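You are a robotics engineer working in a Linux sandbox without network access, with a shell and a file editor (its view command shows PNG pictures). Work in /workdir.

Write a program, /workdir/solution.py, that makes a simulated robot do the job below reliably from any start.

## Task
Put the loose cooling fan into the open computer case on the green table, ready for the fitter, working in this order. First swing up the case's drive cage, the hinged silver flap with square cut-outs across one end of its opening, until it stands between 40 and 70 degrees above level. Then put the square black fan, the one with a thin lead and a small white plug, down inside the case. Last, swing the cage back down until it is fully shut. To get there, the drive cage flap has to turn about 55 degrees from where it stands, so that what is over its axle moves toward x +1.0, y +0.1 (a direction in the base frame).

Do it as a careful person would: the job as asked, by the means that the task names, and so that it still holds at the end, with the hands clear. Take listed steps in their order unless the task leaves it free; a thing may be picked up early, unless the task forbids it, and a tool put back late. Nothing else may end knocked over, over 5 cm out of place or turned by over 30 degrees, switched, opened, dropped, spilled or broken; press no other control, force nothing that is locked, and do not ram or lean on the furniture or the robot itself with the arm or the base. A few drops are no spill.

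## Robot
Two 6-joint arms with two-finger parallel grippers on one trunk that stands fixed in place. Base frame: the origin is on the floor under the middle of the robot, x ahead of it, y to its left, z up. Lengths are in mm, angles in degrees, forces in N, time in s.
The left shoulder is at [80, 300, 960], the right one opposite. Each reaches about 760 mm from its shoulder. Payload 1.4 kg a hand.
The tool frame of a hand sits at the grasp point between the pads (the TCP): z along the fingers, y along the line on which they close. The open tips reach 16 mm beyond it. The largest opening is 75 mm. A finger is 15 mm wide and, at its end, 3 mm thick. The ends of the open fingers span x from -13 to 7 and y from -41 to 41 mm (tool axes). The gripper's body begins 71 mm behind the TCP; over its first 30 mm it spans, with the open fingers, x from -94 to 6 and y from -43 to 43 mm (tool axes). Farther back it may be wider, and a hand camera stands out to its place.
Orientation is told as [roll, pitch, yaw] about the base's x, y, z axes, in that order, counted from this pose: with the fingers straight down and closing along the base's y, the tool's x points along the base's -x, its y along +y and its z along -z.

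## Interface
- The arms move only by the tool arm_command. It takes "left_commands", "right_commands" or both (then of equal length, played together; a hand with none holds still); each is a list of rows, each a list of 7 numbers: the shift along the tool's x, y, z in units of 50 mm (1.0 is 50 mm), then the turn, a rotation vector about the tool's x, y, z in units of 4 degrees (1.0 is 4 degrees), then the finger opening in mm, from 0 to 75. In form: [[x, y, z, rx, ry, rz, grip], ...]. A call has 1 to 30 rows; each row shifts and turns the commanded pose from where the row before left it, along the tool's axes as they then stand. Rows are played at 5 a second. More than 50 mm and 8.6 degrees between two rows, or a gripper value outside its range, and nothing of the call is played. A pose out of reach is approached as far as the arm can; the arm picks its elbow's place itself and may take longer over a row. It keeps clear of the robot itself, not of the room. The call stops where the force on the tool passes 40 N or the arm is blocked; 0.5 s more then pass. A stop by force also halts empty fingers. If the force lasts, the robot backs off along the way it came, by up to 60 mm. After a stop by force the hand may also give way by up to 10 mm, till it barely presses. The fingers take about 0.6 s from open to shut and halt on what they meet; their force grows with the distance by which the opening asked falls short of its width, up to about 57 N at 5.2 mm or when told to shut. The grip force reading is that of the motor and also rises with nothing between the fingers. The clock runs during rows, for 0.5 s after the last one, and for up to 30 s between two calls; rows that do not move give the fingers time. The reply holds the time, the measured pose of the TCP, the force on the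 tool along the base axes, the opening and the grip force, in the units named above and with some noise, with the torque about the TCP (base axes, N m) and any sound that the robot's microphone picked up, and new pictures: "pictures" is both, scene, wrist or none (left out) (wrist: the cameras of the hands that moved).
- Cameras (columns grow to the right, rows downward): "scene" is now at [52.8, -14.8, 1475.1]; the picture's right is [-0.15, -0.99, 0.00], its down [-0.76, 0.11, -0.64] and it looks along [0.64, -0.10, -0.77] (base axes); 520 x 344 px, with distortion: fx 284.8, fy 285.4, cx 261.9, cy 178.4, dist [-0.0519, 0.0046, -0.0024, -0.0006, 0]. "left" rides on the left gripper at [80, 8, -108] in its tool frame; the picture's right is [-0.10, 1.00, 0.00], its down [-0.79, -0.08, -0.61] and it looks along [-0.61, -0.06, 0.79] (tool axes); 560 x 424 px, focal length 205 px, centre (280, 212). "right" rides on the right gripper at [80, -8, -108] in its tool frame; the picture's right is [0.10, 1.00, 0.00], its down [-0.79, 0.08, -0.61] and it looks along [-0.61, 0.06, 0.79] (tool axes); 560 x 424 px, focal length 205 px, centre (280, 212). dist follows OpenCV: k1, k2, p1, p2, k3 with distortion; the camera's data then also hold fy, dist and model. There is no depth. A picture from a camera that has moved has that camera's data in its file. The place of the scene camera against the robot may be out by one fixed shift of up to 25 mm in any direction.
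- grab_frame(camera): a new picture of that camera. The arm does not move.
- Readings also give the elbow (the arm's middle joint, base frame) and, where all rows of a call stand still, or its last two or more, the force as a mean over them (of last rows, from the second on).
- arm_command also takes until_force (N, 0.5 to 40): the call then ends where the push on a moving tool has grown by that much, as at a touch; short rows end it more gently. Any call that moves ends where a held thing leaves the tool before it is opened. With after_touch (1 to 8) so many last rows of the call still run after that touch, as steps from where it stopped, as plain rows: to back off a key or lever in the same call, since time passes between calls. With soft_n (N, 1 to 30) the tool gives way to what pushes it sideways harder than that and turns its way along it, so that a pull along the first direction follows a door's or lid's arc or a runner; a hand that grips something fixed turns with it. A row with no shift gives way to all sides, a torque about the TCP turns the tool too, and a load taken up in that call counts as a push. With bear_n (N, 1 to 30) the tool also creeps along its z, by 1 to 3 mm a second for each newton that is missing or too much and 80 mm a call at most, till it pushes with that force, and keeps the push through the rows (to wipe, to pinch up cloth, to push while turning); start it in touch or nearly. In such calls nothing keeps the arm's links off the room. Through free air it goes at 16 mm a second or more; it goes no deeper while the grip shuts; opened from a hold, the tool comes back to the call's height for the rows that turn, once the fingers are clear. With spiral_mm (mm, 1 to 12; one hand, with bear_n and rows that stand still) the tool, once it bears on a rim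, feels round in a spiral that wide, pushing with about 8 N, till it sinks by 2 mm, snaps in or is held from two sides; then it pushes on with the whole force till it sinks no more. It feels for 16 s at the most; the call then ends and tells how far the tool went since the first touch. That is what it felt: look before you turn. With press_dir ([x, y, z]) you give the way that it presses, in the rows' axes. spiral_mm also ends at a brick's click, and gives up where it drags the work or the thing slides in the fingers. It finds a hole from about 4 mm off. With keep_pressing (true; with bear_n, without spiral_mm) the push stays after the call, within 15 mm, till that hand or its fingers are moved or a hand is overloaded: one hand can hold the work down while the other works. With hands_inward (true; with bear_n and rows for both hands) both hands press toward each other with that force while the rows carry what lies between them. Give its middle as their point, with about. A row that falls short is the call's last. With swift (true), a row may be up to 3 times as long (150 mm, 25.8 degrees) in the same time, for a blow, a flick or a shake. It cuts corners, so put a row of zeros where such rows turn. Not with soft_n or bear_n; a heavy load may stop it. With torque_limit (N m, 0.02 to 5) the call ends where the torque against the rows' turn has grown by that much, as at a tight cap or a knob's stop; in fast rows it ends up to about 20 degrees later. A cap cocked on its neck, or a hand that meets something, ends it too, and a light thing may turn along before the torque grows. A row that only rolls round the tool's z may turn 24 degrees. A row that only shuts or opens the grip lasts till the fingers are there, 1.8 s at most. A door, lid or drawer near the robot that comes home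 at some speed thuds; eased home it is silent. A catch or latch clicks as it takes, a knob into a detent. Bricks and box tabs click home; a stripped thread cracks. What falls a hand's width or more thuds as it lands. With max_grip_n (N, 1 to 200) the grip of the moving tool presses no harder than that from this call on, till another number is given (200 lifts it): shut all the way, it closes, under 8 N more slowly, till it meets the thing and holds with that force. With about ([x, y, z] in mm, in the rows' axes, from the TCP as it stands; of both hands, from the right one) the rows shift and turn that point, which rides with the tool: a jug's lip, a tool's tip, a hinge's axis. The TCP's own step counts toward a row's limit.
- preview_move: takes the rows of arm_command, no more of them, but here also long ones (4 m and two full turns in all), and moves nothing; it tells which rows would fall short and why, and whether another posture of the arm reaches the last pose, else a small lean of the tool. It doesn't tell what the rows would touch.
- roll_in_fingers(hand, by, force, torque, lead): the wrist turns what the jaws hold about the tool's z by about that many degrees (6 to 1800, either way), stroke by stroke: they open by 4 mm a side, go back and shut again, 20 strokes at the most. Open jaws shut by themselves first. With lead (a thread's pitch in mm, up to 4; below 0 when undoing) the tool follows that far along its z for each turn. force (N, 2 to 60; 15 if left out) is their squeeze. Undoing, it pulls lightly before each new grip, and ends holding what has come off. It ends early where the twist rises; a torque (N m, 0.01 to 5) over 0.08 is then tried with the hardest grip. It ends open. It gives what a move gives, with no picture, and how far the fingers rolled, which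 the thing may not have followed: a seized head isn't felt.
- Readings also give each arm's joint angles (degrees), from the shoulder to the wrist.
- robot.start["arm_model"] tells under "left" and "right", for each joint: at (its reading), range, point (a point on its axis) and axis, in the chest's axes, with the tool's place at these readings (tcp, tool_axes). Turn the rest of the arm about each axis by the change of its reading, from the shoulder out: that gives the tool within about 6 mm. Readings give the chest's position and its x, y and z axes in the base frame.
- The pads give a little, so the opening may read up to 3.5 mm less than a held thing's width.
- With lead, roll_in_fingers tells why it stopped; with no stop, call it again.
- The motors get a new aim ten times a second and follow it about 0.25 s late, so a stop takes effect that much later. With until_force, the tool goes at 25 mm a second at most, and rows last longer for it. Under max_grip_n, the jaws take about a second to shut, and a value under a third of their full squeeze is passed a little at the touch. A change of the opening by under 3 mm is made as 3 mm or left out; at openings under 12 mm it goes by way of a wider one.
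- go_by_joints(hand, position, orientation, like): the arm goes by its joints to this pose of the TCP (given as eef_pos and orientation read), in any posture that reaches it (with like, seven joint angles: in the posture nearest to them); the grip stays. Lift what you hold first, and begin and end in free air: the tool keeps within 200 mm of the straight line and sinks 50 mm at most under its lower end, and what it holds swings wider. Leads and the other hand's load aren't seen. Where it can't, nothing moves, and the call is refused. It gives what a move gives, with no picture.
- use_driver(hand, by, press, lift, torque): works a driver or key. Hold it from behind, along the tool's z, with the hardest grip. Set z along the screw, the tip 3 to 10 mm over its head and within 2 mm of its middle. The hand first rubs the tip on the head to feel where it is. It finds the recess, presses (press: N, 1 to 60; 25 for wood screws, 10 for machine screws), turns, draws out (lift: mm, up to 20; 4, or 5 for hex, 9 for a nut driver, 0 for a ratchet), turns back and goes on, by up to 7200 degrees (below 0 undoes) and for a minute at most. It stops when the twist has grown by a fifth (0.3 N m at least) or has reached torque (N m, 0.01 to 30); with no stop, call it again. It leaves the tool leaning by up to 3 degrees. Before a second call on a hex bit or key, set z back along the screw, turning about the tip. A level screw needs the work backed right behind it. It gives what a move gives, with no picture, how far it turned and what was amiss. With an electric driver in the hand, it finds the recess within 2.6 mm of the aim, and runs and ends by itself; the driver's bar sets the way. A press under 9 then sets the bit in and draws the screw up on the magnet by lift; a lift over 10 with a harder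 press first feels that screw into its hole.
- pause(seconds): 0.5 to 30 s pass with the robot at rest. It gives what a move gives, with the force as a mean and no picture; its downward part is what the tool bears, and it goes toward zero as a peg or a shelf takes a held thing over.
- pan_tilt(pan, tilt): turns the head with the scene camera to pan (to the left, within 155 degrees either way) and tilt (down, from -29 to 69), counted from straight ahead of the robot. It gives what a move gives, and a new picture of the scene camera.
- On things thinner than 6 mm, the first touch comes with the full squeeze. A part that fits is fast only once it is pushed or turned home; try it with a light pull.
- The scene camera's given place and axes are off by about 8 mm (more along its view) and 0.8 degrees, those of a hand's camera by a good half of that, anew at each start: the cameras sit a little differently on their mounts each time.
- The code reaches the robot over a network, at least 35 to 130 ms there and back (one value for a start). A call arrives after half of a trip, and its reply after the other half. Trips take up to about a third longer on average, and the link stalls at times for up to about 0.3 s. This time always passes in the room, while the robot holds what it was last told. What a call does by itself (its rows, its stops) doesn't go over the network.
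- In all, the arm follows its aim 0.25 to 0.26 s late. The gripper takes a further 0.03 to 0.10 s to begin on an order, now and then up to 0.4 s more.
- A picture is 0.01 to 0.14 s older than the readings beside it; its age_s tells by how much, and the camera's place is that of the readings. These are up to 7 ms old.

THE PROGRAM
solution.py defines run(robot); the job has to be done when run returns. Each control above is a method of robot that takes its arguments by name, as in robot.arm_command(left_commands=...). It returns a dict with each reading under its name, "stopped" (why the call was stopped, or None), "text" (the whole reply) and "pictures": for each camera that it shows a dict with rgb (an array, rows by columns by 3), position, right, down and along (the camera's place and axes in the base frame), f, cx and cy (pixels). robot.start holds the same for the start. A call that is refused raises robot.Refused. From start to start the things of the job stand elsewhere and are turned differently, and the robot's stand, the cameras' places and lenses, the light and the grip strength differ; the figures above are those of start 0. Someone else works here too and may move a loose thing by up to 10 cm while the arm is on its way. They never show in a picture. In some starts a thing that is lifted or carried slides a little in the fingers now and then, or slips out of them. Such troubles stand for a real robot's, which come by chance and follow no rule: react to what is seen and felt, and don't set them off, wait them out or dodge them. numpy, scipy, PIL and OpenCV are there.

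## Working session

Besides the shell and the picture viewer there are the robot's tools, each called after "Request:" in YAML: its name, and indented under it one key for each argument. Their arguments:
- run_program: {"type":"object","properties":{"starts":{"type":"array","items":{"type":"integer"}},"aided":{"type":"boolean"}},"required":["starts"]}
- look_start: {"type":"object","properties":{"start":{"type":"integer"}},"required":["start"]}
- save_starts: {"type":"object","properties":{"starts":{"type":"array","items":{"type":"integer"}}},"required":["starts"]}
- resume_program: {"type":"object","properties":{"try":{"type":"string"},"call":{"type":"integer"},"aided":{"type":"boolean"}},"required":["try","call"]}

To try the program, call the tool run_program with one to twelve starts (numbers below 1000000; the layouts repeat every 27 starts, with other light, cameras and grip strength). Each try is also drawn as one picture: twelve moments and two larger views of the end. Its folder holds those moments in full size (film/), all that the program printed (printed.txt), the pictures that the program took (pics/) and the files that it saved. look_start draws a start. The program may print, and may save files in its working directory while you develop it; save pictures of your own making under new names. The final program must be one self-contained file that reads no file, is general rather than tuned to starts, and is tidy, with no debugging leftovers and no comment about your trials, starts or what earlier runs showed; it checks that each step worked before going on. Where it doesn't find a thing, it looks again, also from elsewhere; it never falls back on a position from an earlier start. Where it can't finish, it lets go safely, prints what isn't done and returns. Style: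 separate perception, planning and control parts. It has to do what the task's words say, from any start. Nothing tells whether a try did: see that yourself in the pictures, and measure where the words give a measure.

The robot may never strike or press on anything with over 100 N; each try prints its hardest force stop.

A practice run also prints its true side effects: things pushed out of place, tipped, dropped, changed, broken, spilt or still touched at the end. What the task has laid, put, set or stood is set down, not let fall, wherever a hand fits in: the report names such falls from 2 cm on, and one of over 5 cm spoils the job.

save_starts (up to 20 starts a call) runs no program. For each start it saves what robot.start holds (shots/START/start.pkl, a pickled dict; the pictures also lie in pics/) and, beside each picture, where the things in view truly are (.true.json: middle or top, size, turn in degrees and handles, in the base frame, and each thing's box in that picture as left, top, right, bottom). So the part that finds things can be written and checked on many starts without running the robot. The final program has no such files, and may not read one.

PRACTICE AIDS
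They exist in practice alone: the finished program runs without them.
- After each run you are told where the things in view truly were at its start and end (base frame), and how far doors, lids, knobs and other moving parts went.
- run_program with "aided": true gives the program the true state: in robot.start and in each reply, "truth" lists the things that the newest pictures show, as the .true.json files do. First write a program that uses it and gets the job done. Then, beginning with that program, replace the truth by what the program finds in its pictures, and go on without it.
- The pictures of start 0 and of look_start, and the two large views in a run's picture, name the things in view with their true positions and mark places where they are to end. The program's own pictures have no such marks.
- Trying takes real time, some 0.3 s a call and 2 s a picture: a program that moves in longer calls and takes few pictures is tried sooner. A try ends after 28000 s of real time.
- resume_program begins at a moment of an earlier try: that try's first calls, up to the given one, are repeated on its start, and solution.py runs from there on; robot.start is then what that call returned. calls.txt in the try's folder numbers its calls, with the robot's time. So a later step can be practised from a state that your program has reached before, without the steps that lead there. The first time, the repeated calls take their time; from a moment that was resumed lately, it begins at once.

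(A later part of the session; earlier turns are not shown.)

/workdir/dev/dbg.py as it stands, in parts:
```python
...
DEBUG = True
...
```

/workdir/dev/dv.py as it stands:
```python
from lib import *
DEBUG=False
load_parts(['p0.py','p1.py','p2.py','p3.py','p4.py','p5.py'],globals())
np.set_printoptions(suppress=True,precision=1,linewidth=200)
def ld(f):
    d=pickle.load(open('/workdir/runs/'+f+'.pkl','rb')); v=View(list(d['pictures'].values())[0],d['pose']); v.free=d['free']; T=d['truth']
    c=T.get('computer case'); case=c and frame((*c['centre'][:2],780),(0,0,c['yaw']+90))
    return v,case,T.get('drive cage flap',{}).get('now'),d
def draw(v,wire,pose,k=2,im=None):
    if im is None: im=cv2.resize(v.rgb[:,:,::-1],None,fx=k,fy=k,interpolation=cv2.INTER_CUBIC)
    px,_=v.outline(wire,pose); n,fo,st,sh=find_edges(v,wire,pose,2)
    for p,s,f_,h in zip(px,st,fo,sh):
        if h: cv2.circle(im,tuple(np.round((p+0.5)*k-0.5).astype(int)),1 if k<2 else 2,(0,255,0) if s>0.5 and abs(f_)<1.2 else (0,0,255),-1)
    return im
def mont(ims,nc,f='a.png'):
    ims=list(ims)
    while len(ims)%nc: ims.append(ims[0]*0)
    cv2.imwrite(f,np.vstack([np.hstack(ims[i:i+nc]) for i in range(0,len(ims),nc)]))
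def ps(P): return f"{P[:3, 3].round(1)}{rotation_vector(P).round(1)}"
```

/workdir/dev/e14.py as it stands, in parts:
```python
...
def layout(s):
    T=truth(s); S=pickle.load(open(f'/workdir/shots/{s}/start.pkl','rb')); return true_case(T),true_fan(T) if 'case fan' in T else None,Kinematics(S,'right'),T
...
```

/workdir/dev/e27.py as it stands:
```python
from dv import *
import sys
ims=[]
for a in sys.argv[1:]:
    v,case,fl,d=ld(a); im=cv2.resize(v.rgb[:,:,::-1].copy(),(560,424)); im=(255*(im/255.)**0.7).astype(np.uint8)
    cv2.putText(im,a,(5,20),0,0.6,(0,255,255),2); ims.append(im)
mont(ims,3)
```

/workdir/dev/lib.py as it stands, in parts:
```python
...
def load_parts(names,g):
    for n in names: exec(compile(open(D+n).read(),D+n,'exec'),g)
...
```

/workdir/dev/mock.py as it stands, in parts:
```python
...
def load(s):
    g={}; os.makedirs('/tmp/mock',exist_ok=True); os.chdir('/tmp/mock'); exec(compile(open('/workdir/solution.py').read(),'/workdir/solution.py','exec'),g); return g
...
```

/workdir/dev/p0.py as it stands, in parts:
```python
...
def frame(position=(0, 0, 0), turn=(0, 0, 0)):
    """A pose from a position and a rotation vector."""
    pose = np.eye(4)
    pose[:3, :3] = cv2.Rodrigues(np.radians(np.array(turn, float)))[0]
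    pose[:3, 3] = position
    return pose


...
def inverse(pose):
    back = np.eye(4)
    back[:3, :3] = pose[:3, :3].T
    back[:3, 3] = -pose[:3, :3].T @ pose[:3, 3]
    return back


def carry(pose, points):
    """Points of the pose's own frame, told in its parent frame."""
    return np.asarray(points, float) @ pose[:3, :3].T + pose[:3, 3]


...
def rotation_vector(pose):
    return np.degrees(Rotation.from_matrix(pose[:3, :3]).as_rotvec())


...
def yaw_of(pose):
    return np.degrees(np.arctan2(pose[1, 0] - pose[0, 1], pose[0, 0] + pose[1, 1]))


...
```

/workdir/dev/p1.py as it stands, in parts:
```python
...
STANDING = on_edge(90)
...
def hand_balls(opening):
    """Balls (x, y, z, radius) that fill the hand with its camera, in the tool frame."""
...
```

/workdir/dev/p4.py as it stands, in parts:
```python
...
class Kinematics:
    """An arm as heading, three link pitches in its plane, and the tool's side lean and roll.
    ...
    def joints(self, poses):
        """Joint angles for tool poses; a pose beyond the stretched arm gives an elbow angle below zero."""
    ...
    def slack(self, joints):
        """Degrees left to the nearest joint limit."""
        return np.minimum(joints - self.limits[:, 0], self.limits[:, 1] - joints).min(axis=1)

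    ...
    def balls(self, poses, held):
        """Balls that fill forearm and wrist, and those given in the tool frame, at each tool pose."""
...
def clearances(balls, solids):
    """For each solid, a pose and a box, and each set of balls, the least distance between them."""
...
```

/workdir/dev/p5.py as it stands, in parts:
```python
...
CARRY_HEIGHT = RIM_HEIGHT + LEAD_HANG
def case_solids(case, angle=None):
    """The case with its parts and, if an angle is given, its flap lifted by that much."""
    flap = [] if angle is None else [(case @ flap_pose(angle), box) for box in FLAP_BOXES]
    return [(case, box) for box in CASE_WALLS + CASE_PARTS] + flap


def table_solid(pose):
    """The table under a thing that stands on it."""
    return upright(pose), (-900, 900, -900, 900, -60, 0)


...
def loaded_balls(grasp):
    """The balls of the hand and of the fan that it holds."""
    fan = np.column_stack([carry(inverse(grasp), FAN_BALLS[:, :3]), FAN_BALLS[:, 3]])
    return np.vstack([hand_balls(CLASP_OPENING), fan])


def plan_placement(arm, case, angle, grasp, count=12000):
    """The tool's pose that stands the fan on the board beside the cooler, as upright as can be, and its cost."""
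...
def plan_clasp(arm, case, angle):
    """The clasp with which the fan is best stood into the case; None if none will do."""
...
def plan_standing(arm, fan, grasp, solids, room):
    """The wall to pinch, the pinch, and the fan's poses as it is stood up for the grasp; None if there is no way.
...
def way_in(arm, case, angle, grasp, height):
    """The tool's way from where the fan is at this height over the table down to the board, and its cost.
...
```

Request:
run_program:
  starts: [0,2,8]
  aided: true

```text
start 0: the program ran to its end; ended at 315 s after 168 calls; force stops 0; side effects: none; picture: runs/031_start0/film.png
truly, at the start (base frame, mm): drive cage flap middle [749.0, 35.0, 932.0], turned to -0.0 degrees (shut 0.0, open 95.0); case fan middle [552.0, -289.0, 792.0], turned 179.0 degrees; computer case middle [657.0, 42.0, 860.0], turned -82.0 degrees; kitchen scale tare button middle [544.0, 315.0, 799.0], slid to -0.0 (shut 0.0, open 2.0); power supply fan rotor middle [475.0, 138.0, 883.0], turned to 0.0 degrees (shut 0.0, open 360.0); fan rotor middle [552.0, -289.0, 794.0], turned to -1.8 degrees (shut 0.0, open 360.0); fan plug middle [569.0, -354.0, 783.0], turned 178.0 degrees; fan lead middle [591.0, -271.0, 794.0]; card slot cover middle [501.0, -92.0, 841.0], turned -82.0 degrees; kitchen scale middle [630.0, 370.0, 789.0], turned -90.0 degrees; processor fan rotor middle [590.0, 11.0, 844.0], turned to -0.0 degrees (shut 0.0, open 360.0); pass stamp middle [780.0, -280.0, 815.0], turned -100.0 degrees; low-profile memory module middle [662.0, 22.0, 805.0], turned -82.0 degrees; top blue drawer cabinet drawer middle [628.0, -140.0, 537.0], slid to 0.0 (shut 0.0, open 315.0)
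truly, at the end (base frame, mm): drive cage flap middle [749.0, 35.0, 932.0], turned to -0.0 degrees (shut 0.0, open 95.0); case fan middle [559.0, -83.0, 843.0], turned -170.0 degrees; computer case middle [657.0, 42.0, 860.0], turned -82.0 degrees; kitchen scale tare button middle [544.0, 315.0, 799.0], slid to -0.0 (shut 0.0, open 2.0); card slot cover middle [501.0, -92.0, 841.0], turned -82.0 degrees; power supply fan rotor middle [475.0, 138.0, 883.0], turned to 0.0 degrees (shut 0.0, open 360.0); kitchen scale middle [630.0, 370.0, 789.0], turned -90.0 degrees; fan rotor middle [559.0, -85.0, 843.0], turned to -7.2 degrees (shut 0.0, open 360.0)
truly, parts that move: drive cage flap turns from 0 (shut) to 95 (open) degrees: -0 at the start, -0 to 53.7 on the way, -0 at the end; kitchen scale tare button slides from 0 (shut) to 2 (open) mm: -0 at the start, -0 to -0 on the way, -0 at the end; power supply fan rotor turns from 0 (shut) to 360 (open) degrees: 0 at the start, 0 to 0 on the way, 0 at the end; fan rotor turns from 0 (shut) to 360 (open) degrees: -1.8 at the start, -25.4 to -1.8 on the way, -7.2 at the end; processor fan rotor turns from 0 (shut) to 360 (open) degrees: -0 at the start, -0 to -0 on the way, 0 at the end; top blue drawer cabinet drawer slides from 0 (shut) to 315 (open) mm: 0 at the start, 0 to 0 on the way, 0 at the end; top grey drawer cabinet drawer slides from 0 (shut) to 315 (open) mm: 0 at the start, 0 to 0 on the way, 0 at the end; second blue drawer cabinet drawer slides from 0 (shut) to 315 (open) mm: 0 at the start, 0 to 0 on the way, 0 at the end

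start 2: the program ran to its end; ended at 332 s after 167 calls; force stops 0; side effects: none; picture: runs/031_start2/film.png
truly, at the start (base frame, mm): drive cage flap middle [613.0, 296.0, 932.0], turned to -0.0 degrees (shut 0.0, open 95.0); case fan middle [564.0, -46.0, 792.0], turned -151.0 degrees; computer case middle [522.0, 309.0, 860.0], turned -85.0 degrees; processor fan rotor middle [453.0, 283.0, 844.0], turned to -0.0 degrees (shut 0.0, open 360.0); card slot cover middle [358.0, 186.0, 841.0], turned -85.0 degrees; low-profile memory module middle [525.0, 289.0, 805.0], turned -85.0 degrees; fan plug middle [470.0, -104.0, 783.0], turned -180.0 degrees; dust brush middle [677.0, -210.0, 786.0], turned -180.0 degrees; graphics card middle [692.0, -342.0, 787.0], turned -180.0 degrees; fan rotor middle [564.0, -46.0, 794.0], turned to -0.0 degrees (shut 0.0, open 360.0); fan lead middle [502.0, -14.0, 781.0]; top grey drawer cabinet drawer middle [528.0, -230.0, 537.0], slid to 0.0 (shut 0.0, open 315.0); pass stamp middle [680.0, -30.0, 815.0], turned -100.0 degrees; top blue drawer cabinet drawer middle [528.0, 110.0, 537.0], slid to 0.0 (shut 0.0, open 315.0)
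truly, at the end (base frame, mm): drive cage flap middle [613.0, 296.0, 932.0], turned to -0.0 degrees (shut 0.0, open 95.0); case fan middle [458.0, 199.0, 853.0], turned -85.0 degrees; computer case middle [522.0, 309.0, 860.0], turned -85.0 degrees; power supply fan rotor middle [347.0, 417.0, 883.0], turned to 0.0 degrees (shut 0.0, open 360.0); processor fan rotor middle [453.0, 283.0, 844.0], turned to -0.0 degrees (shut 0.0, open 360.0); card slot cover middle [358.0, 186.0, 841.0], turned -85.0 degrees; fan lead middle [438.0, 189.0, 874.0]; fan rotor middle [460.0, 199.0, 853.0], turned to 158.6 degrees (shut 0.0, open 360.0); low-profile memory module middle [526.0, 289.0, 805.0], turned -85.0 degrees; kitchen scale middle [530.0, 620.0, 789.0], turned -90.0 degrees; fan plug middle [420.0, 187.0, 800.0], turned -99.0 degrees; graphics card middle [692.0, -342.0, 787.0], turned -180.0 degrees; dust brush middle [677.0, -210.0, 786.0], turned -180.0 degrees
truly, parts that move: drive cage flap turns from 0 (shut) to 95 (open) degrees: -0 at the start, -0 to 58.2 on the way, -0 at the end; processor fan rotor turns from 0 (shut) to 360 (open) degrees: -0 at the start, -0 to -0 on the way, -0 at the end; fan rotor turns from 0 (shut) to 360 (open) degrees: -0 at the start, -23.3 to 158.6 on the way, 158.6 at the end; top grey drawer cabinet drawer slides from 0 (shut) to 315 (open) mm: 0 at the start, 0 to 0 on the way, 0 at the end; top blue drawer cabinet drawer slides from 0 (shut) to 315 (open) mm: 0 at the start, 0 to 0 on the way, 0 at the end; power supply fan rotor turns from 0 (shut) to 360 (open) degrees: 0 at the start, 0 to 0 on the way, 0 at the end; kitchen scale tare button slides from 0 (shut) to 2 (open) mm: -0 at the start, -0 to -0 on the way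, -0 at the end

start 8: the program ran to its end; ended at 372 s after 201 calls; force stops 0; side effects: none; picture: runs/031_start8/film.png
truly, at the start (base frame, mm): drive cage flap middle [768.0, 17.0, 932.0], turned to -0.0 degrees (shut 0.0, open 95.0); case fan middle [556.0, -230.0, 792.0], turned 118.0 degrees; computer case middle [678.0, 35.0, 860.0], turned -89.0 degrees; kitchen scale tare button middle [544.0, 315.0, 799.0], slid to -0.0 (shut 0.0, open 2.0); power supply fan rotor middle [510.0, 155.0, 883.0], turned to 0.0 degrees (shut 0.0, open 360.0); fan rotor middle [556.0, -230.0, 794.0], turned to 0.0 degrees (shut 0.0, open 360.0); fan plug middle [570.0, -354.0, 783.0], turned -180.0 degrees; fan lead middle [614.0, -270.0, 781.0]; card slot cover middle [507.0, -77.0, 841.0], turned -89.0 degrees; kitchen scale middle [630.0, 370.0, 789.0], turned -90.0 degrees; processor fan rotor middle [607.0, 14.0, 844.0], turned to -0.0 degrees (shut 0.0, open 360.0); pass stamp middle [780.0, -280.0, 815.0], turned -100.0 degrees; low-profile memory module middle [680.0, 15.0, 805.0], turned -89.0 degrees; top blue drawer cabinet drawer middle [628.0, -140.0, 537.0], slid to 0.0 (shut 0.0, open 315.0)
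truly, at the end (base frame, mm): drive cage flap middle [768.0, 17.0, 932.0], turned to -0.0 degrees (shut 0.0, open 95.0); case fan middle [560.0, -107.0, 826.0], turned -91.0 degrees; computer case middle [678.0, 35.0, 860.0], turned -89.0 degrees; kitchen scale tare button middle [544.0, 315.0, 799.0], slid to -0.0 (shut 0.0, open 2.0); power supply fan rotor middle [510.0, 155.0, 883.0], turned to 0.0 degrees (shut 0.0, open 360.0); card slot cover middle [507.0, -77.0, 841.0], turned -89.0 degrees; fan rotor middle [560.0, -108.0, 825.0], turned to -41.7 degrees (shut 0.0, open 360.0); kitchen scale middle [630.0, 370.0, 789.0], turned -90.0 degrees
truly, parts that move: drive cage flap turns from 0 (shut) to 95 (open) degrees: -0 at the start, -0 to 53.4 on the way, -0 at the end; kitchen scale tare button slides from 0 (shut) to 2 (open) mm: -0 at the start, -0 to -0 on the way, -0 at the end; power supply fan rotor turns from 0 (shut) to 360 (open) degrees: 0 at the start, 0 to 0 on the way, 0 at the end; fan rotor turns from 0 (shut) to 360 (open) degrees: 0 at the start, -53.2 to 8.8 on the way, -41.7 at the end; processor fan rotor turns from 0 (shut) to 360 (open) degrees: -0 at the start, -0 to -0 on the way, -0 at the end; top blue drawer cabinet drawer slides from 0 (shut) to 315 (open) mm: 0 at the start, 0 to 0 on the way, 0 at the end; top grey drawer cabinet drawer slides from 0 (shut) to 315 (open) mm: 0 at the start, 0 to 0 on the way, 0 at the end; second blue drawer cabinet drawer slides from 0 (shut) to 315 (open) mm: 0 at the start, 0 to 0 on the way, 0 at the end
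```

```bash
cd /workdir/runs; for r in 031_start0 031_start2 031_start8; do echo $r; grep "clasp\|standing\|pinched\|roll\|STOP\|^down\|^out\|Not\|change\|^flap\|way in\|HELD\|thud" $r/log.txt | cut -c1-190; done
```

```text
031_start0
STOPPED left None [-0.3, -0.1, -0.3]
flap 0.5 0.89 true -0.0
flap 53.5 0.77 true 53.7
clasp (0, 20) 8
standing 7 90 180 15 90 [-20.   0. -30.]
pinched 1.2 [ 5.8 -1.9 -0.9] [ -4.7   2.3 -12.7]
   roll 109.4 [3.7 0.2 8.1] 1.2 true [544.0, -283.0, 846.0] y150.0 t90 plug [557.0, -295.0, 787.0]
   roll 110.6 8 [-3.5  1.1 -3.2] [-0.2 -1.2  0. ] 1.2 true [536.0, -282.0, 827.0] y151.0 t90 plug [551.0, -301.0, 783.0]
   roll 111.4 13 [-0.5  0.2  2.2] [ 0.4 -1.4 -2.2] 1.2 true [540.0, -283.0, 828.0] y151.0 t90 plug [548.0, -299.0, 784.0]
   roll 112.3 18 [-0.2 -0.1  4.7] [ 0.6 -1.2 -7. ] 1.2 true [540.0, -282.0, 826.0] y151.0 t91 plug [548.0, -298.0, 782.0]
clasped 24.1 [ 1.3 -0.1  1. ][-0.2  0.3 -0. ]
way in 23
way in 420 23 fan [-65. -67. 418.] t77 true [-68. -70. 410.] t100 to [-116. -105.   63.]
way in 360 23 fan [-69. -68. 354.] t80 true [-68. -69. 353.] t100 to [-115. -105.   63.]
way in 300 22 fan [-65. -68. 299.] t79 true [-64. -69. 299.] t101 to [-115. -105.   63.]
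way in 240 22 fan [-70. -98. 240.] t81 true [-70. -98. 240.] t98 to [-115. -106.   63.]
down fan [-114. -105.   60.] t91 true [-115. -110.   68.] t88
out true [559.0, -83.0, 843.0] y-170.0 t90
flap 53.5 0.83 true 53.5
change 0.91
flap 53.5 0.81 true 53.5
  TEXT 295.9 heard: thud
flap 0.0 0.92 true -0.0
031_start2
flap 0.0 0.9 true -0.0
flap 58.0 0.83 true 58.2
clasp (25, 38) 53
standing 16 90 180 25 90 [  0.   0. -15.]
pinched 1.3 [9.4 3.3 2.7] [ -6.2  -2.6 -11.7]
   roll 112.6 [-0.9  1.4  5.8] 1.3 true [559.0, -46.0, 831.0] y-167.0 t88
   roll 113.8 8 [1.1 1.  4.8] [-0.2 -2.3 -5.6] 1.3 true [560.0, -47.0, 822.0] y-167.0 t88
clasped 24.5 [-2.7 -0.3  1.5][ 0.1 -0.5  0. ]
way in 77
way in 420 77 fan [-70. -63. 419.] t125 true [-77. -57. 430.] t53 to [-102. -121.   67.]
way in 360 77 fan [-67. -65. 363.] t125 true [-77. -57. 374.] t53 to [-102. -121.   67.]
way in 300 89 fan [-77. -74. 306.] t122 true [-76. -71. 305.] t57 to [-124. -106.   68.]
way in 240 1079 fan [-80. -92. 238.] t60 true [-80. -89. 237.] t120 to [ -97. -119.   68.]
   carry 228.1 [ -82. -113.   92.] err [12.  6. 25.] lag 56 w 24.1 HELD
down fan [ -82. -113.   92.] t101 true [ -71. -113.   93.] t75
out true [458.0, 199.0, 853.0] y-85.0 t87
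flap 58.0 0.79 true 57.8
change 0.91
flap 57.5 0.81 true 57.8
flap 0.0 0.89 true -0.0
031_start8
flap 0.0 0.88 true -0.0
flap 53.5 0.84 true 53.4
clasp (0, 20) 11
standing 65 270 0 15 0 [  0. -60.   0.]
pinched 1.4 [5.3 2.3 1.3] [ -5.3  -1.  -16.7]
   roll 108.2 [-2.4  0.1 -5.3] 1.4 true [551.0, -287.0, 805.0] y98.0 t1 plug [569.0, -354.0, 783.0]
   roll 109.0 8 [-0.5 -0.5  0.6] [2.7 0.5 9.8] 1.4 true [554.0, -288.0, 803.0] y96.0 t2 plug [569.0, -354.0, 783.0]
   roll 109.8 13 [ 1.3 -0.2  3.1] [1.4 0.7 6.7] 1.4 true [556.0, -288.0, 800.0] y96.0 t2 plug [569.0, -354.0, 783.0]
   roll 110.8 18 [ 1.3 -0.   3. ] [0.2 0.7 3.7] 1.4 true [556.0, -288.0, 795.0] y96.0 t2 plug [569.0, -354.0, 783.0]
   roll 112.0 23 [ 1.4 -0.5  5.2] [-1.2  1.3 -1.6] 1.4 true [556.0, -288.0, 794.0] y97.0 t1 plug [568.0, -354.0, 783.0]
STOPPED right None [-1.6, 0.8, 0.3]
out true [557.0, -288.0, 794.0] y97.0 t2 plug [568.0, -354.0, 783.0]
standing 5 90 180 15 90 [ 20.   0. -15.]
pinched 1.4 [ 9.9 -1.3  0.7] [ -4.8   2.7 -12.5]
   roll 166.2 [ 1.6 -1.7  4.8] 1.4 true [585.0, -282.0, 843.0] y-30.0 t91 plug [568.0, -355.0, 783.0]
   roll 167.4 8 [-3.2 -0.1 -2.8] [1.6 1.7 3. ] 1.4 true [579.0, -281.0, 828.0] y-26.0 t91 plug [568.0, -355.0, 783.0]
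   roll 168.2 13 [-1.3  0.5  0.3] [2.8 1.2 2.7] 1.4 true [581.0, -282.0, 826.0] y-15.0 t90 plug [568.0, -355.0, 783.0]
   roll 169.0 18 [-0.  -0.4  0.8] [2.9 1.6 1.9] 1.4 true [582.0, -282.0, 822.0] y-17.0 t90 plug [568.0, -355.0, 783.0]
   roll 169.8 23 [-0.2  0.2  4.9] [ 3.1  1.3 -3. ] 1.4 true [582.0, -282.0, 821.0] y-9.0 t90 plug [568.0, -355.0, 783.0]
clasped 23.7 [1.1 0.4 2.9][ 0.2 -0.1  0.2]
way in 21
way in 420 21 fan [-67. -61. 423.] t72 true [-72. -64. 420.] t107 to [-112. -105.   66.]
way in 360 22 fan [-78. -46. 359.] t72 true [-73. -62. 356.] t107 to [-113. -106.   66.]
way in 300 21 fan [-55. -88. 291.] t76 true [-68. -90. 292.] t102 to [-114. -105.   65.]
way in 240 19 fan [-68. -93. 231.] t78 true [-80. -94. 237.] t101 to [-113. -105.   66.]
down fan [-109. -103.   53.] t90 true [-115. -105.   68.] t88
out true [563.0, -77.0, 843.0] y-89.0 t95 plug [651.0, -50.0, 795.0]
flap 52.5 0.85 true 52.6
change 0.93
flap 52.5 0.85 true 52.6
flap 0.0 0.85 true -0.0
```

View /workdir/runs/031_start0/film.png

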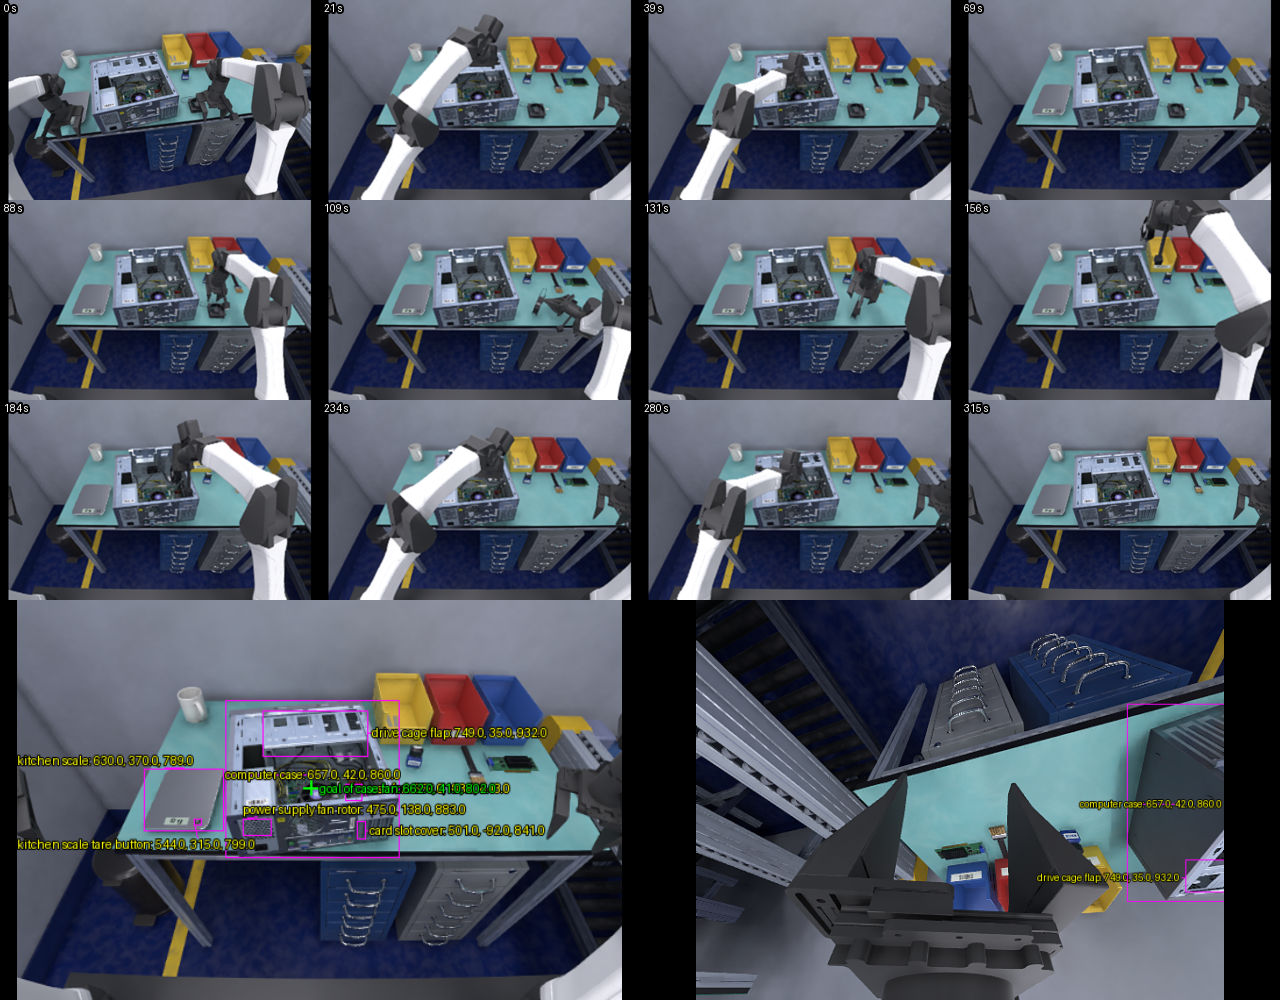

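```bash
cd /workdir/dev; for r in 031_start0 031_start2 031_start8; do ls ../runs/$r/v*.pkl | wc -l; grep -n "case fit" ../runs/$r/log.txt | tail -8 | awk '{printf "%s %s %s | ", $4,$5,$6}'; echo; done; grep carry ../runs/031_start2/log.txt | tail -14
```

```text
19
4 0.85 195 | 11 0.0 0 | 12 0.89 80 | 13 0.89 119 | 14 0.87 181 | 17 0.85 197 | 18 0.83 202 | 19 0.85 202 | 
19
4 0.86 187 | 11 0.0 0 | 12 0.16 47 | 13 0.72 125 | 14 0.78 110 | 17 0.85 174 | 18 0.87 189 | 19 0.88 186 | 
24
4 0.81 188 | 16 0.0 0 | 17 0.93 78 | 18 0.84 109 | 19 0.83 174 | 22 0.8 193 | 23 0.83 186 | 24 0.82 186 | 
   carry 210.8 [-86. -90. 193.] err [ 1. -0.  1.] lag 3 w 24.1 
   carry 212.0 [-95. -89. 181.] err [-0.  0. -2.] lag 2 w 24.1 
   carry 213.0 [-102.  -89.  172.] err [-0. -0. -1.] lag 2 w 24.1 
   carry 214.2 [-110.  -88.  162.] err [-1.  0. -2.] lag 3 w 24.1 
   carry 215.5 [-105.  -96.  148.] err [-2.  1. -6.] lag 9 w 24.1 
   carry 216.7 [ -96. -105.  134.] err [ -0.   0. -11.] lag 19 w 24.1 
   carry 217.7 [ -89. -104.  141.] err [-1.  1.  6.] lag 13 w 24.1 
   carry 219.2 [ -80. -106.  136.] err [ 0. -1. 10.] lag 3 w 24.1 
   carry 220.8 [ -79. -111.  119.] err [2. 2. 4.] lag 1 w 24.1 
   carry 222.3 [ -83. -121.  105.] err [-1.  0. -1.] lag 1 w 24.1 
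   carry 223.3 [ -83. -121.   96.] err [-1. -1. -1.] lag 2 w 24.1 
   carry 224.4 [ -80. -116.   96.] err [2. 4. 9.] lag 9 w 24.1 
   carry 226.1 [ -81. -115.   95.] err [ 6.  4. 18.] lag 28 w 24.1 
   carry 228.1 [ -82. -113.   92.] err [12.  6. 25.] lag 56 w 24.1 HELD
```

```bash
cd /workdir/dev; python3 e27.py 031_start0/v15 031_start0/v16 031_start0/v17 031_start2/v15 031_start2/v16 031_start2/v17 031_start8/v20 031_start8/v22 031_start8/v24
```

```text
(no output)
```

View /workdir/dev/a.png

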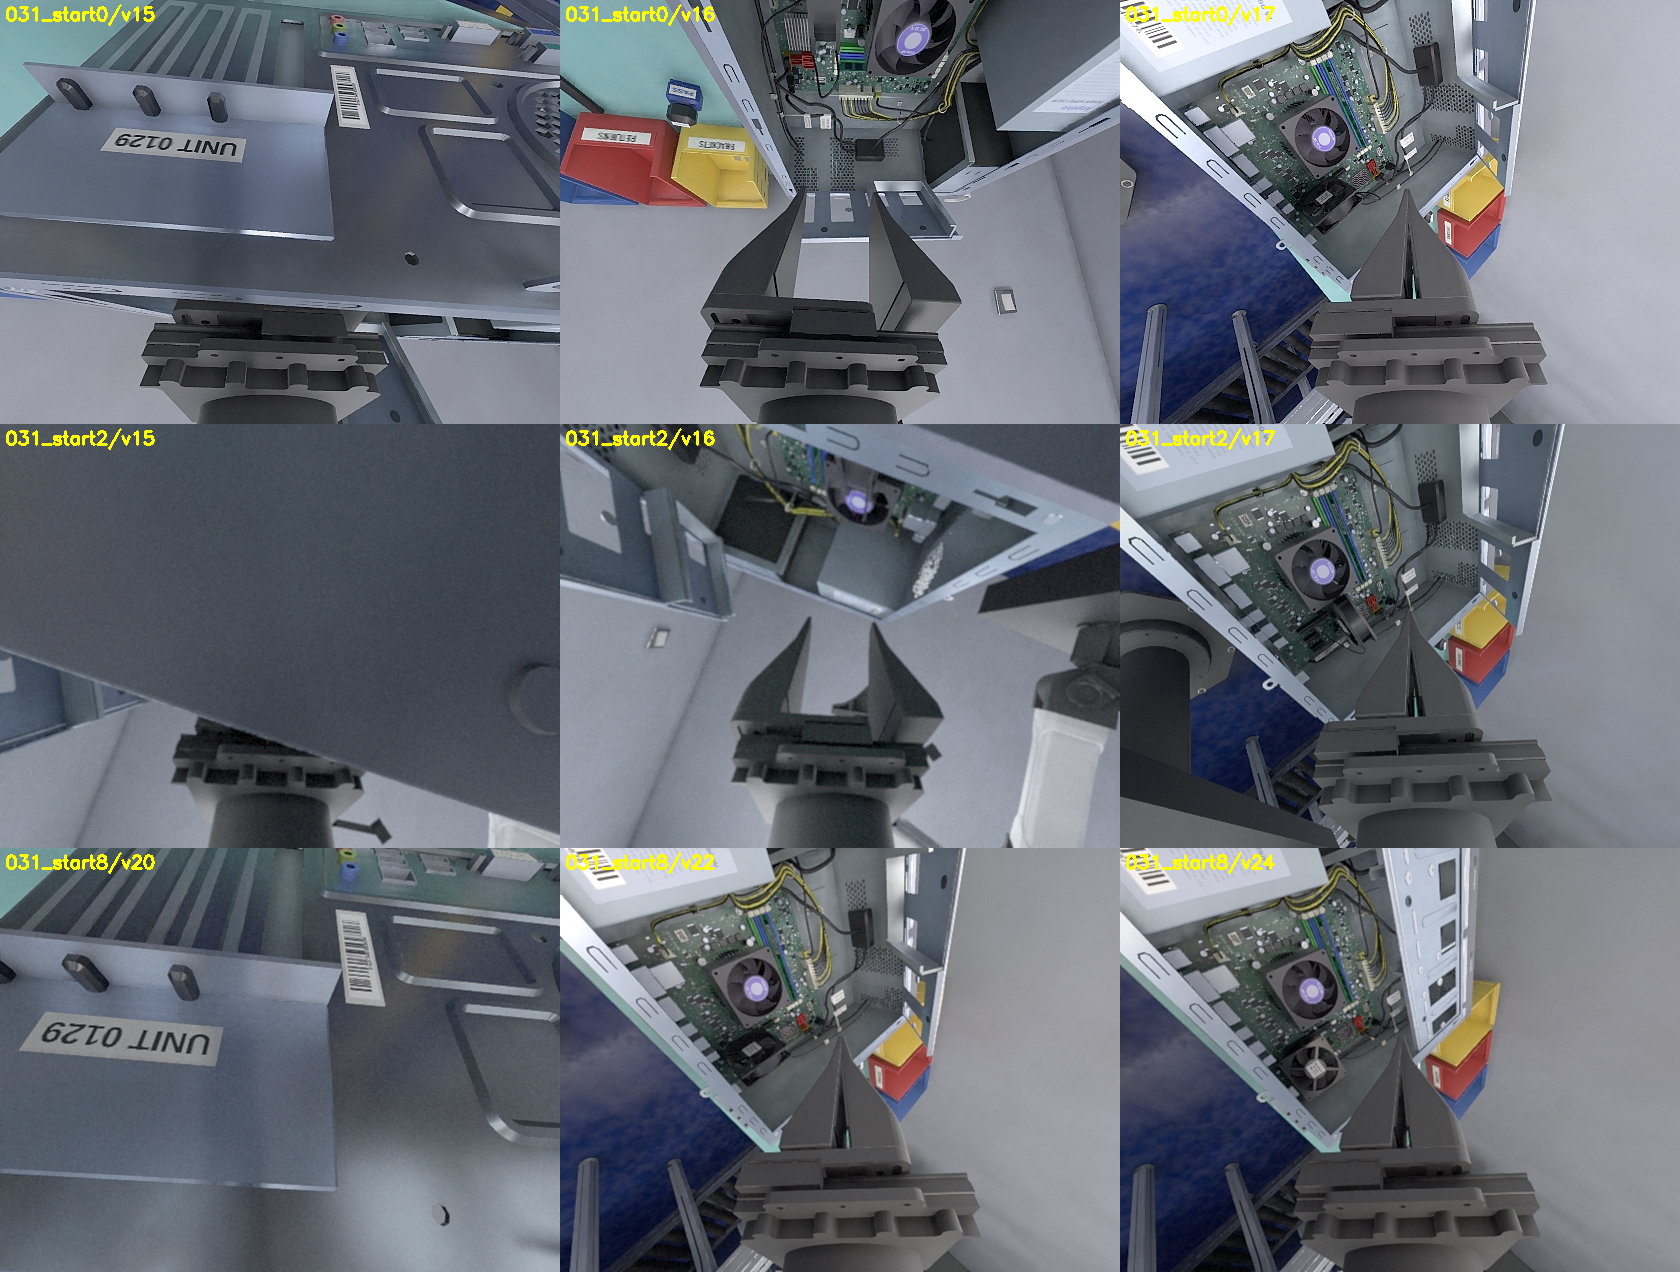

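```bash
cd /workdir/dev; cat e14.py | head -30; cat > e35.py <<'E'
from e14 import *
load_parts(['p3.py'],globals()); DEBUG=False
import e14
for s in map(int,sys.argv[1:]) if sys.argv[1:] else range(27):
    C,F,K,T=layout(s); S=pickle.load(open(f'/workdir/shots/{s}/start.pkl','rb'))
    room=lambda p: np.where(carry(inverse(C),np.column_stack([p,p[:,0]*0]))[:,0]>min(-120,carry(inverse(C),F[:3,3])[0]-1),80,40)
    K=Kinematics(S,'left')
    e14.DEBUG=True; t=time.time(); print(s,C[:2,3].round(),round(yaw_of(C)),F[:2,3].round(),end=' ')
    _p=print; print=e14.print=lambda *a,**k:_p(*a,end=" ")
    g=plan_clasp(K,C,57)
    if g is not None:
        pl=plan_standing(K,F,g,case_solids(C,57)+[table_solid(F)],room)
        P,c=plan_placement(K,C,57,g); B=inverse(C)@P@inverse(g)@inverse(STANDING)
        wi,ci=way_in(K,C,57,g,CARRY_HEIGHT)
        cl=clearances(K.balls(np.array(wi),loaded_balls(g)),case_solids(C,57)).min()
        print('place',B[:2,3].round(),rotation_vector(B).round(),'in',round(ci),'clear',round(cl),'slack',K.slack(K.joints(np.array(wi))).min().round())
    print=e14.print=_p; print()
E
python3 e35.py | cut -c1-200
```

```text
from lib import *
import time,sys
load_parts(['p0.py','p1.py','p2.py','p4.py','p5.py'],globals()); DEBUG=False
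def truth(s):
    T={}
    for c in ['scene','right','left']:
        for t in json.load(open(f'/workdir/shots/{s}/pics/000_{c}.true.json'))['things']: T.setdefault(t['name'],t)
    return T
def true_fan(T): f = T['case fan']; return frame((*f['centre'][:2], 780), (0, 0, f['yaw']))
def true_case(T): f = T['computer case']; return frame((*f['centre'][:2], 780), (0, 0, f['yaw'] + 90))
def layout(s):
    T=truth(s); S=pickle.load(open(f'/workdir/shots/{s}/start.pkl','rb')); return true_case(T),true_fan(T) if 'case fan' in T else None,Kinematics(S,'right'),T
if __name__=='__main__':
  for s in range(27):
    C,F,K,T=layout(s)
    if F is None: print(s,'nofan'); continue
    g=plan_grasp(K,F,C,57)
    if g is None: print(s,'nograsp'); continue
    H=RIM_HEIGHT+LEAD_HANG
    wu,cu=way_up(K,F@g,g,case_solids(C,57)+[table_solid(F)],H-12)
    wi,ci=way_in(K,C,57,g,H)
    f=lambda P:(carry(inverse(C)@P@inverse(g),FAN_MIDDLE).round().astype(int).tolist(),round(np.degrees(np.arccos((P@inverse(g))[2,2]))))
    cl=clearances(K.balls(np.array(wi),loaded_balls(g)),case_solids(C,57)).min(axis=0)
    print(s,C[:2,3].round(),'fan',f(F@g)[0][:2],'up',round(cu),f(wu[-1]),'in',round(ci),f(wi[0]),f(wi[-1]),'slack',K.slack(K.joints(np.array(wi))).min().round(),'clear',cl.min().round())
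0 [657.  42.] 8 [ 552. -289.] clasp (0, 32) 44 standing 1000 place [ -87. -106.] [ -4. -11. -16.] in 32 clear 4 slack 6.0 
1 [656.  99.] 4 [ 535. -217.] clasp (0, 38) 18 standing 258 180 180 55 90 [-120.   20.  -15.] place [-116. -106.] [-2.  5. -1.] in 17 clear 11 slack 10.0 
2 [522. 309.] 5 [564. -46.] clasp (0, 20) 6 standing 42 0 180 55 90 [-120.  -20.    0.] place [ -61. -120.] [-3.  3. 87.] in 32 clear 7 slack 8.0 
3 [685.  82.] 0 [ 597. -178.] clasp (0, 32) 23 standing 1000 place [ -96. -106.] [-2. -6. -3.] in 22 clear 9 slack 8.0 
4 [645. 125.] -1 [ 611. -174.] clasp (0, 20) 8 standing 1000 place [-114. -106.] [-1. -1. -2.] in 12 clear 16 slack 10.0 
5 [685.  82.] 0 [ 664. -275.] clasp (0, 32) 24 standing 1000 place [ -96. -106.] [-2. -6. -3.] in 22 clear 9 slack 8.0 
6 [550. 303.] -7 [579.   2.] clasp (0, 20) 5 standing 34 90 180 45 90 [-120.  -60.  -30.] place [ -90. -120.] [-2.  2. 90.] in 36 clear 14 slack 11.0 
7 [685.  82.] 0 [ 565. -172.] clasp (0, 32) 23 standing 1000 place [ -98. -106.] [-2. -6. -3.] in 24 clear 9 slack 8.0 
8 [678.  35.] 1 [ 556. -230.] clasp (0, 32) 41 standing 1000 place [ -87. -106.] [ -3. -11. -15.] in 34 clear 4 slack 6.0 
9 [635.  82.] 0 [ 583. -299.] clasp (0, 20) 13 standing 1000 place [-107. -106.] [-2. -6. -3.] in 11 clear 16 slack 8.0 
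10 [685.  82.] 0 [ 562. -203.] clasp (0, 32) 24 standing 1000 place [ -97. -106.] [-2. -6. -3.] in 23 clear 9 slack 8.0 
11 [685.  82.] 0 [ 667. -295.] clasp (0, 32) 24 standing 1000 place [ -97. -106.] [-2. -6. -3.] in 23 clear 9 slack 8.0 
12 [654. 133.] -5 [ 670. -184.] clasp (0, 20) 8 standing 1000 place [-115. -107.] [-1.  0. -1.] in 13 clear 15 slack 9.0 
13 [628. 153.] 7 [ 600. -128.] clasp (0, 20) 8 standing 1000 place [-115. -106.] [-2.  0. -1.] in 11 clear 16 slack 9.0 
14 [635.  32.] 0 [ 494. -224.] clasp (0, 32) 22 standing 1000 place [-100. -105.] [-2. -5. -1.] in 24 clear 10 slack 8.0 
15 [635.  82.] 0 [ 490. -212.] clasp (0, 20) 13 standing 1000 place [-107. -106.] [-2. -6. -2.] in 11 clear 16 slack 8.0 
16 [645. 146.] -2 [ 518. -163.] clasp (0, 20) 8 standing 259 90 0 45 0 [-120.   40.    0.] place [-115. -106.] [-1.  1. -1.] in 13 clear 15 slack 12.0 
17 [534. 305.] -4 [ 586. -117.] clasp (0, 20) 5 standing 1000 place [ -71. -120.] [-2.  2. 90.] in 39 clear 14 slack 10.0 
18 [685. 132.] 0 [ 676. -173.] clasp (0, 26) 16 standing 1000 place [-108. -106.] [-2. -4. -1.] in 13 clear 12 slack 9.0 
19 [676. 145.] -1 [ 600. -161.] clasp (0, 20) 11 standing 1000 place [-110. -106.] [-2. -5. -1.] in 11 clear 17 slack 8.0 
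20 [685.  82.] 0 [ 681. -243.] clasp (0, 32) 24 standing 1000 place [ -97. -106.] [-2. -6. -3.] in 23 clear 9 slack 8.0 
21 [649.  68.] -2 [ 631. -270.] clasp (0, 26) 16 standing 1000 place [-108. -105.] [-2. -4. -0.] in 13 clear 13 slack 8.0 
22 [668.  71.] 1 [ 526. -285.] clasp (0, 32) 22 standing 1000 place [ -99. -106.] [-2. -5. -3.] in 23 clear 9 slack 9.0 
23 [667. 115.] 0 [ 677. -320.] clasp (0, 32) 14 standing 1000 place [-118. -105.] [-2.  4. -1.] in 13 clear 14 slack 9.0 
24 [681. 169.] -3 [ 630. -125.] clasp (0, 20) 9 standing 1000 place [-113. -106.] [-1. -2. -2.] in 13 clear 16 slack 9.0 
25 [635.  82.] 0 [ 539. -208.] clasp (0, 20) 13 standing 1000 place [-106. -107.] [-2. -6. -3.] in 11 clear 16 slack 8.0 
26 [635. 132.] 0 [ 589. -122.] clasp (0, 20) 8 standing 1000 place [-115. -106.] [-1.  1. -1.] in 12 clear 16 slack 9.0 
```

```bash
cd /workdir/dev; grep "trim" ../runs/031_start2/log.txt | sed -n 4,7p; cat > e36.py <<'E'
from dv import *
import sys,re
def report(run,n):
    v,_,_,d=ld(f'{run}/v{n:02d}')
    last=None
    for line in open(f'../runs/{run}/log.txt'):
        if line.startswith('down'): break
        m=re.match(r'\s*trim \[[^\]]*\] \[([^\]]*)\]\[([^\]]*)\]',line)
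        if m: last=frame(np.array(m[1].split(),float),np.array(m[2].split(),float))
    T=inverse(last)@d['tool']; print('tool in case',ps(T),'z',T[:3,2].round(2),'x',T[:3,0].round(2))
    B=hand_balls(24); P=carry(T,B[:,:3]); out=[]
    for i,(p,r) in enumerate(zip(P,B[:,3])):
        c=clearances((p[None,None],np.array([r])),case_solids(np.eye(4)))[:,0]; out.append((round(float(c.min()),1),int(c.argmin()),B[i].tolist(),p.round().tolist()))
    for o in sorted(out)[:6]: print('  ',o)
if __name__=='__main__':
    for a in sys.argv[1:]:
        r,n=a.split('/v'); print(a); report(r,int(n))
E
python3 e36.py 031_start2/v15 031_start0/v15 031_start8/v20; cat /workdir/runs/031_start2/calls.txt | sed -n 118,128p | cut -c1-200
```

```text
     trim [ 1.2 -0.7 -2.3] [532.7 306.  775.9][0.  0.  4.9]
     trim [-0.6 -2.1 -1.1] [535.9 305.3 776.6][-0.   0.   4.9]
     trim [2.2 1.5 2.3] [521.3 309.4 786.4][-0.   0.   4.9]
     trim [2.1 1.6 2.3] [521.7 309.3 786.3][-0.   0.   4.9]
031_start2/v15
tool in case [-89.1 -93.4 126.6][-99.2  91.4  33. ] z [ 0.1  0.7 -0.7] x [ 0.1 -0.7 -0.7]
   (11.6, 4, [-7.0, 34.0, -76.0, 14.0], [-134.0, -145.0, 175.0])
   (15.6, 2, [45.0, 0.0, -122.0, 14.0], [-99.0, -214.0, 173.0])
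   (15.8, 4, [-7.0, 0.0, -76.0, 14.0], [-100.0, -145.0, 181.0])
   (19.5, 4, [-6.0, 24.0, -60.0, 13.0], [-122.0, -134.0, 166.0])
   (20.7, 4, [-7.0, -34.0, -76.0, 14.0], [-67.0, -146.0, 188.0])
   (22.0, 2, [15.0, 0.0, -122.0, 14.0], [-103.0, -194.0, 195.0])
031_start0/v15
tool in case [-114.6 -104.9   91.2][  1.2 158.4  -1.7] z [ 0.4 -0.  -0.9] x [-0.9  0.  -0.4]
   (15.3, 4, [-7.0, -34.0, -76.0, 14.0], [-137.0, -137.0, 165.0])
   (15.6, 0, [45.0, 0.0, -122.0, 14.0], [-201.0, -102.0, 188.0])
   (20.4, 4, [-46.0, -34.0, -76.0, 14.0], [-100.0, -138.0, 179.0])
   (21.2, 5, [-7.0, 0.0, -76.0, 14.0], [-136.0, -103.0, 164.0])
   (21.4, 0, [84.0, 0.0, -120.0, 25.0], [-237.0, -101.0, 172.0])
   (21.8, 5, [-7.0, 34.0, -76.0, 14.0], [-135.0, -69.0, 164.0])
031_start8/v20
tool in case [-112.5 -103.1   84.3][  0.4 153.7  -0.3] z [ 0.4 -0.  -0.9] x [-0.9  0.  -0.4]
   (6.3, 0, [45.0, 0.0, -122.0, 14.0], [-207.0, -102.0, 174.0])
   (13.0, 0, [15.0, 0.0, -122.0, 14.0], [-180.0, -102.0, 187.0])
   (15.2, 4, [-7.0, -34.0, -76.0, 14.0], [-140.0, -137.0, 156.0])
   (17.1, 5, [-7.0, 0.0, -76.0, 14.0], [-140.0, -103.0, 156.0])
   (17.3, 5, [-7.0, 34.0, -76.0, 14.0], [-140.0, -69.0, 155.0])
   (17.8, 4, [-46.0, -34.0, -76.0, 14.0], [-105.0, -137.0, 173.0])
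118 217.7 s arm_command
119 219.2 s arm_command
120 220.8 s arm_command
121 222.3 s arm_command
122 223.3 s arm_command
123 224.4 s arm_command
124 226.1 s arm_command
125 228.1 s arm_command
126 228.9 s arm_command
127 231.9 s arm_command
128 233.7 s arm_command
```

```bash
cd /workdir/runs; awk '$1==1 && $2>213 && $2<236 {printf "%s w%s | d ",$2,$4; for(i=0;i<6;i++) printf "%.1f ", $(5+i)-$(11+i); printf "| q "; for(i=0;i<6;i++) printf "%.0f ", $(11+i); print "| F",$17,$18,$19}' 031_start2/joints.txt; ls 031_start2/film; python3 -c "
import pickle
for n in (15,16,17):
    d=pickle.load(open('031_start2/v%d.pkl'%n,'rb')); print({k:(t['centre'],t.get('yaw'),t.get('tilt')) for k,t in d['truth'].items() if 'fan' in k and 'rotor' not in k})"
```

```text
214.2 w24.1 | d 0.2 -0.2 0.0 -0.4 -0.2 0.4 | q 51 55 24 53 24 -37 | F -8.8 -11.3 -4.0
215.5 w24.1 | d -0.1 -1.3 1.5 -1.6 0.2 -0.2 | q 50 55 27 52 24 -37 | F 1.0 2.2 0.7
216.7 w24.1 | d -0.1 -2.0 0.7 -0.9 0.3 -0.5 | q 49 54 32 47 25 -38 | F 5.2 7.3 0.9
217.7 w24.1 | d -0.3 -1.0 -0.1 -0.3 0.6 -0.4 | q 49 54 31 47 25 -39 | F -3.7 -3.9 -3.2
219.2 w24.1 | d -0.1 -0.4 0.8 -1.3 0.1 -0.1 | q 48 56 28 48 27 -40 | F -7.7 -6.3 -2.7
220.8 w24.1 | d -0.1 -0.0 0.2 -0.0 0.1 -0.1 | q 47 59 26 50 26 -40 | F -2.8 -2.4 -0.4
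222.3 w24.1 | d -0.2 -0.1 0.2 -0.2 0.2 -0.0 | q 47 61 22 55 26 -40 | F -11.1 -10.6 -2.9
223.3 w24.1 | d -0.2 -0.1 0.3 -0.6 0.3 -0.0 | q 47 61 25 53 26 -40 | F 3.0 3.1 -0.3
224.4 w24.1 | d -0.2 -0.3 2.0 -0.9 -0.1 -0.1 | q 47 61 26 50 27 -40 | F 8.3 8.8 4.1
226.1 w24.1 | d 0.0 1.0 2.0 1.0 -0.5 0.1 | q 47 62 25 51 26 -40 | F 4.0 4.4 6.1
228.1 w24.1 | d 0.2 2.2 3.2 3.1 0.0 1.2 | q 48 64 20 54 25 -40 | F -3.1 -3.3 5.4
228.9 w24.1 | d 0.2 2.2 3.2 3.1 0.0 1.2 | q 48 64 20 54 25 -40 | F -2.3 -3.0 6.2
231.9 w24.1 | d 0.1 -0.9 2.0 -1.1 0.1 -0.0 | q 48 65 18 56 25 -40 | F -4.6 -4.2 -0.3
233.7 w45.2 | d 0.1 -1.0 2.5 -1.3 -0.1 0.2 | q 48 65 18 56 25 -41 | F -1.0 -1.8 0.8
234.6 w45.2 | d -0.1 -1.9 1.4 -1.0 0.2 0.7 | q 47 62 26 52 26 -41 | F 4.3 4.7 -1.2
235.8 w45.2 | d -0.1 -1.2 0.6 -0.1 0.2 0.6 | q 47 61 23 54 27 -40 | F 7.0 6.9 1.1
00_0s.png
01_15s.png
02_41s.png
03_57s.png
04_81s.png
05_100s.png
06_129s.png
07_153s.png
08_201s.png
09_236s.png
10_297s.png
11_332s.png
{'case fan': ([461.0, 190.0, 873.0], -84.0, 75), 'fan lead': ([435.0, 164.0, 880.0], None, None)}
{'case fan': ([458.0, 199.0, 853.0], -85.0, 87), 'fan lead': ([438.0, 189.0, 874.0], None, None)}
{'case fan': ([458.0, 199.0, 853.0], -85.0, 87), 'fan lead': ([438.0, 189.0, 874.0], None, None), 'fan plug': ([420.0, 187.0, 800.0], -99.0, 44)}
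```

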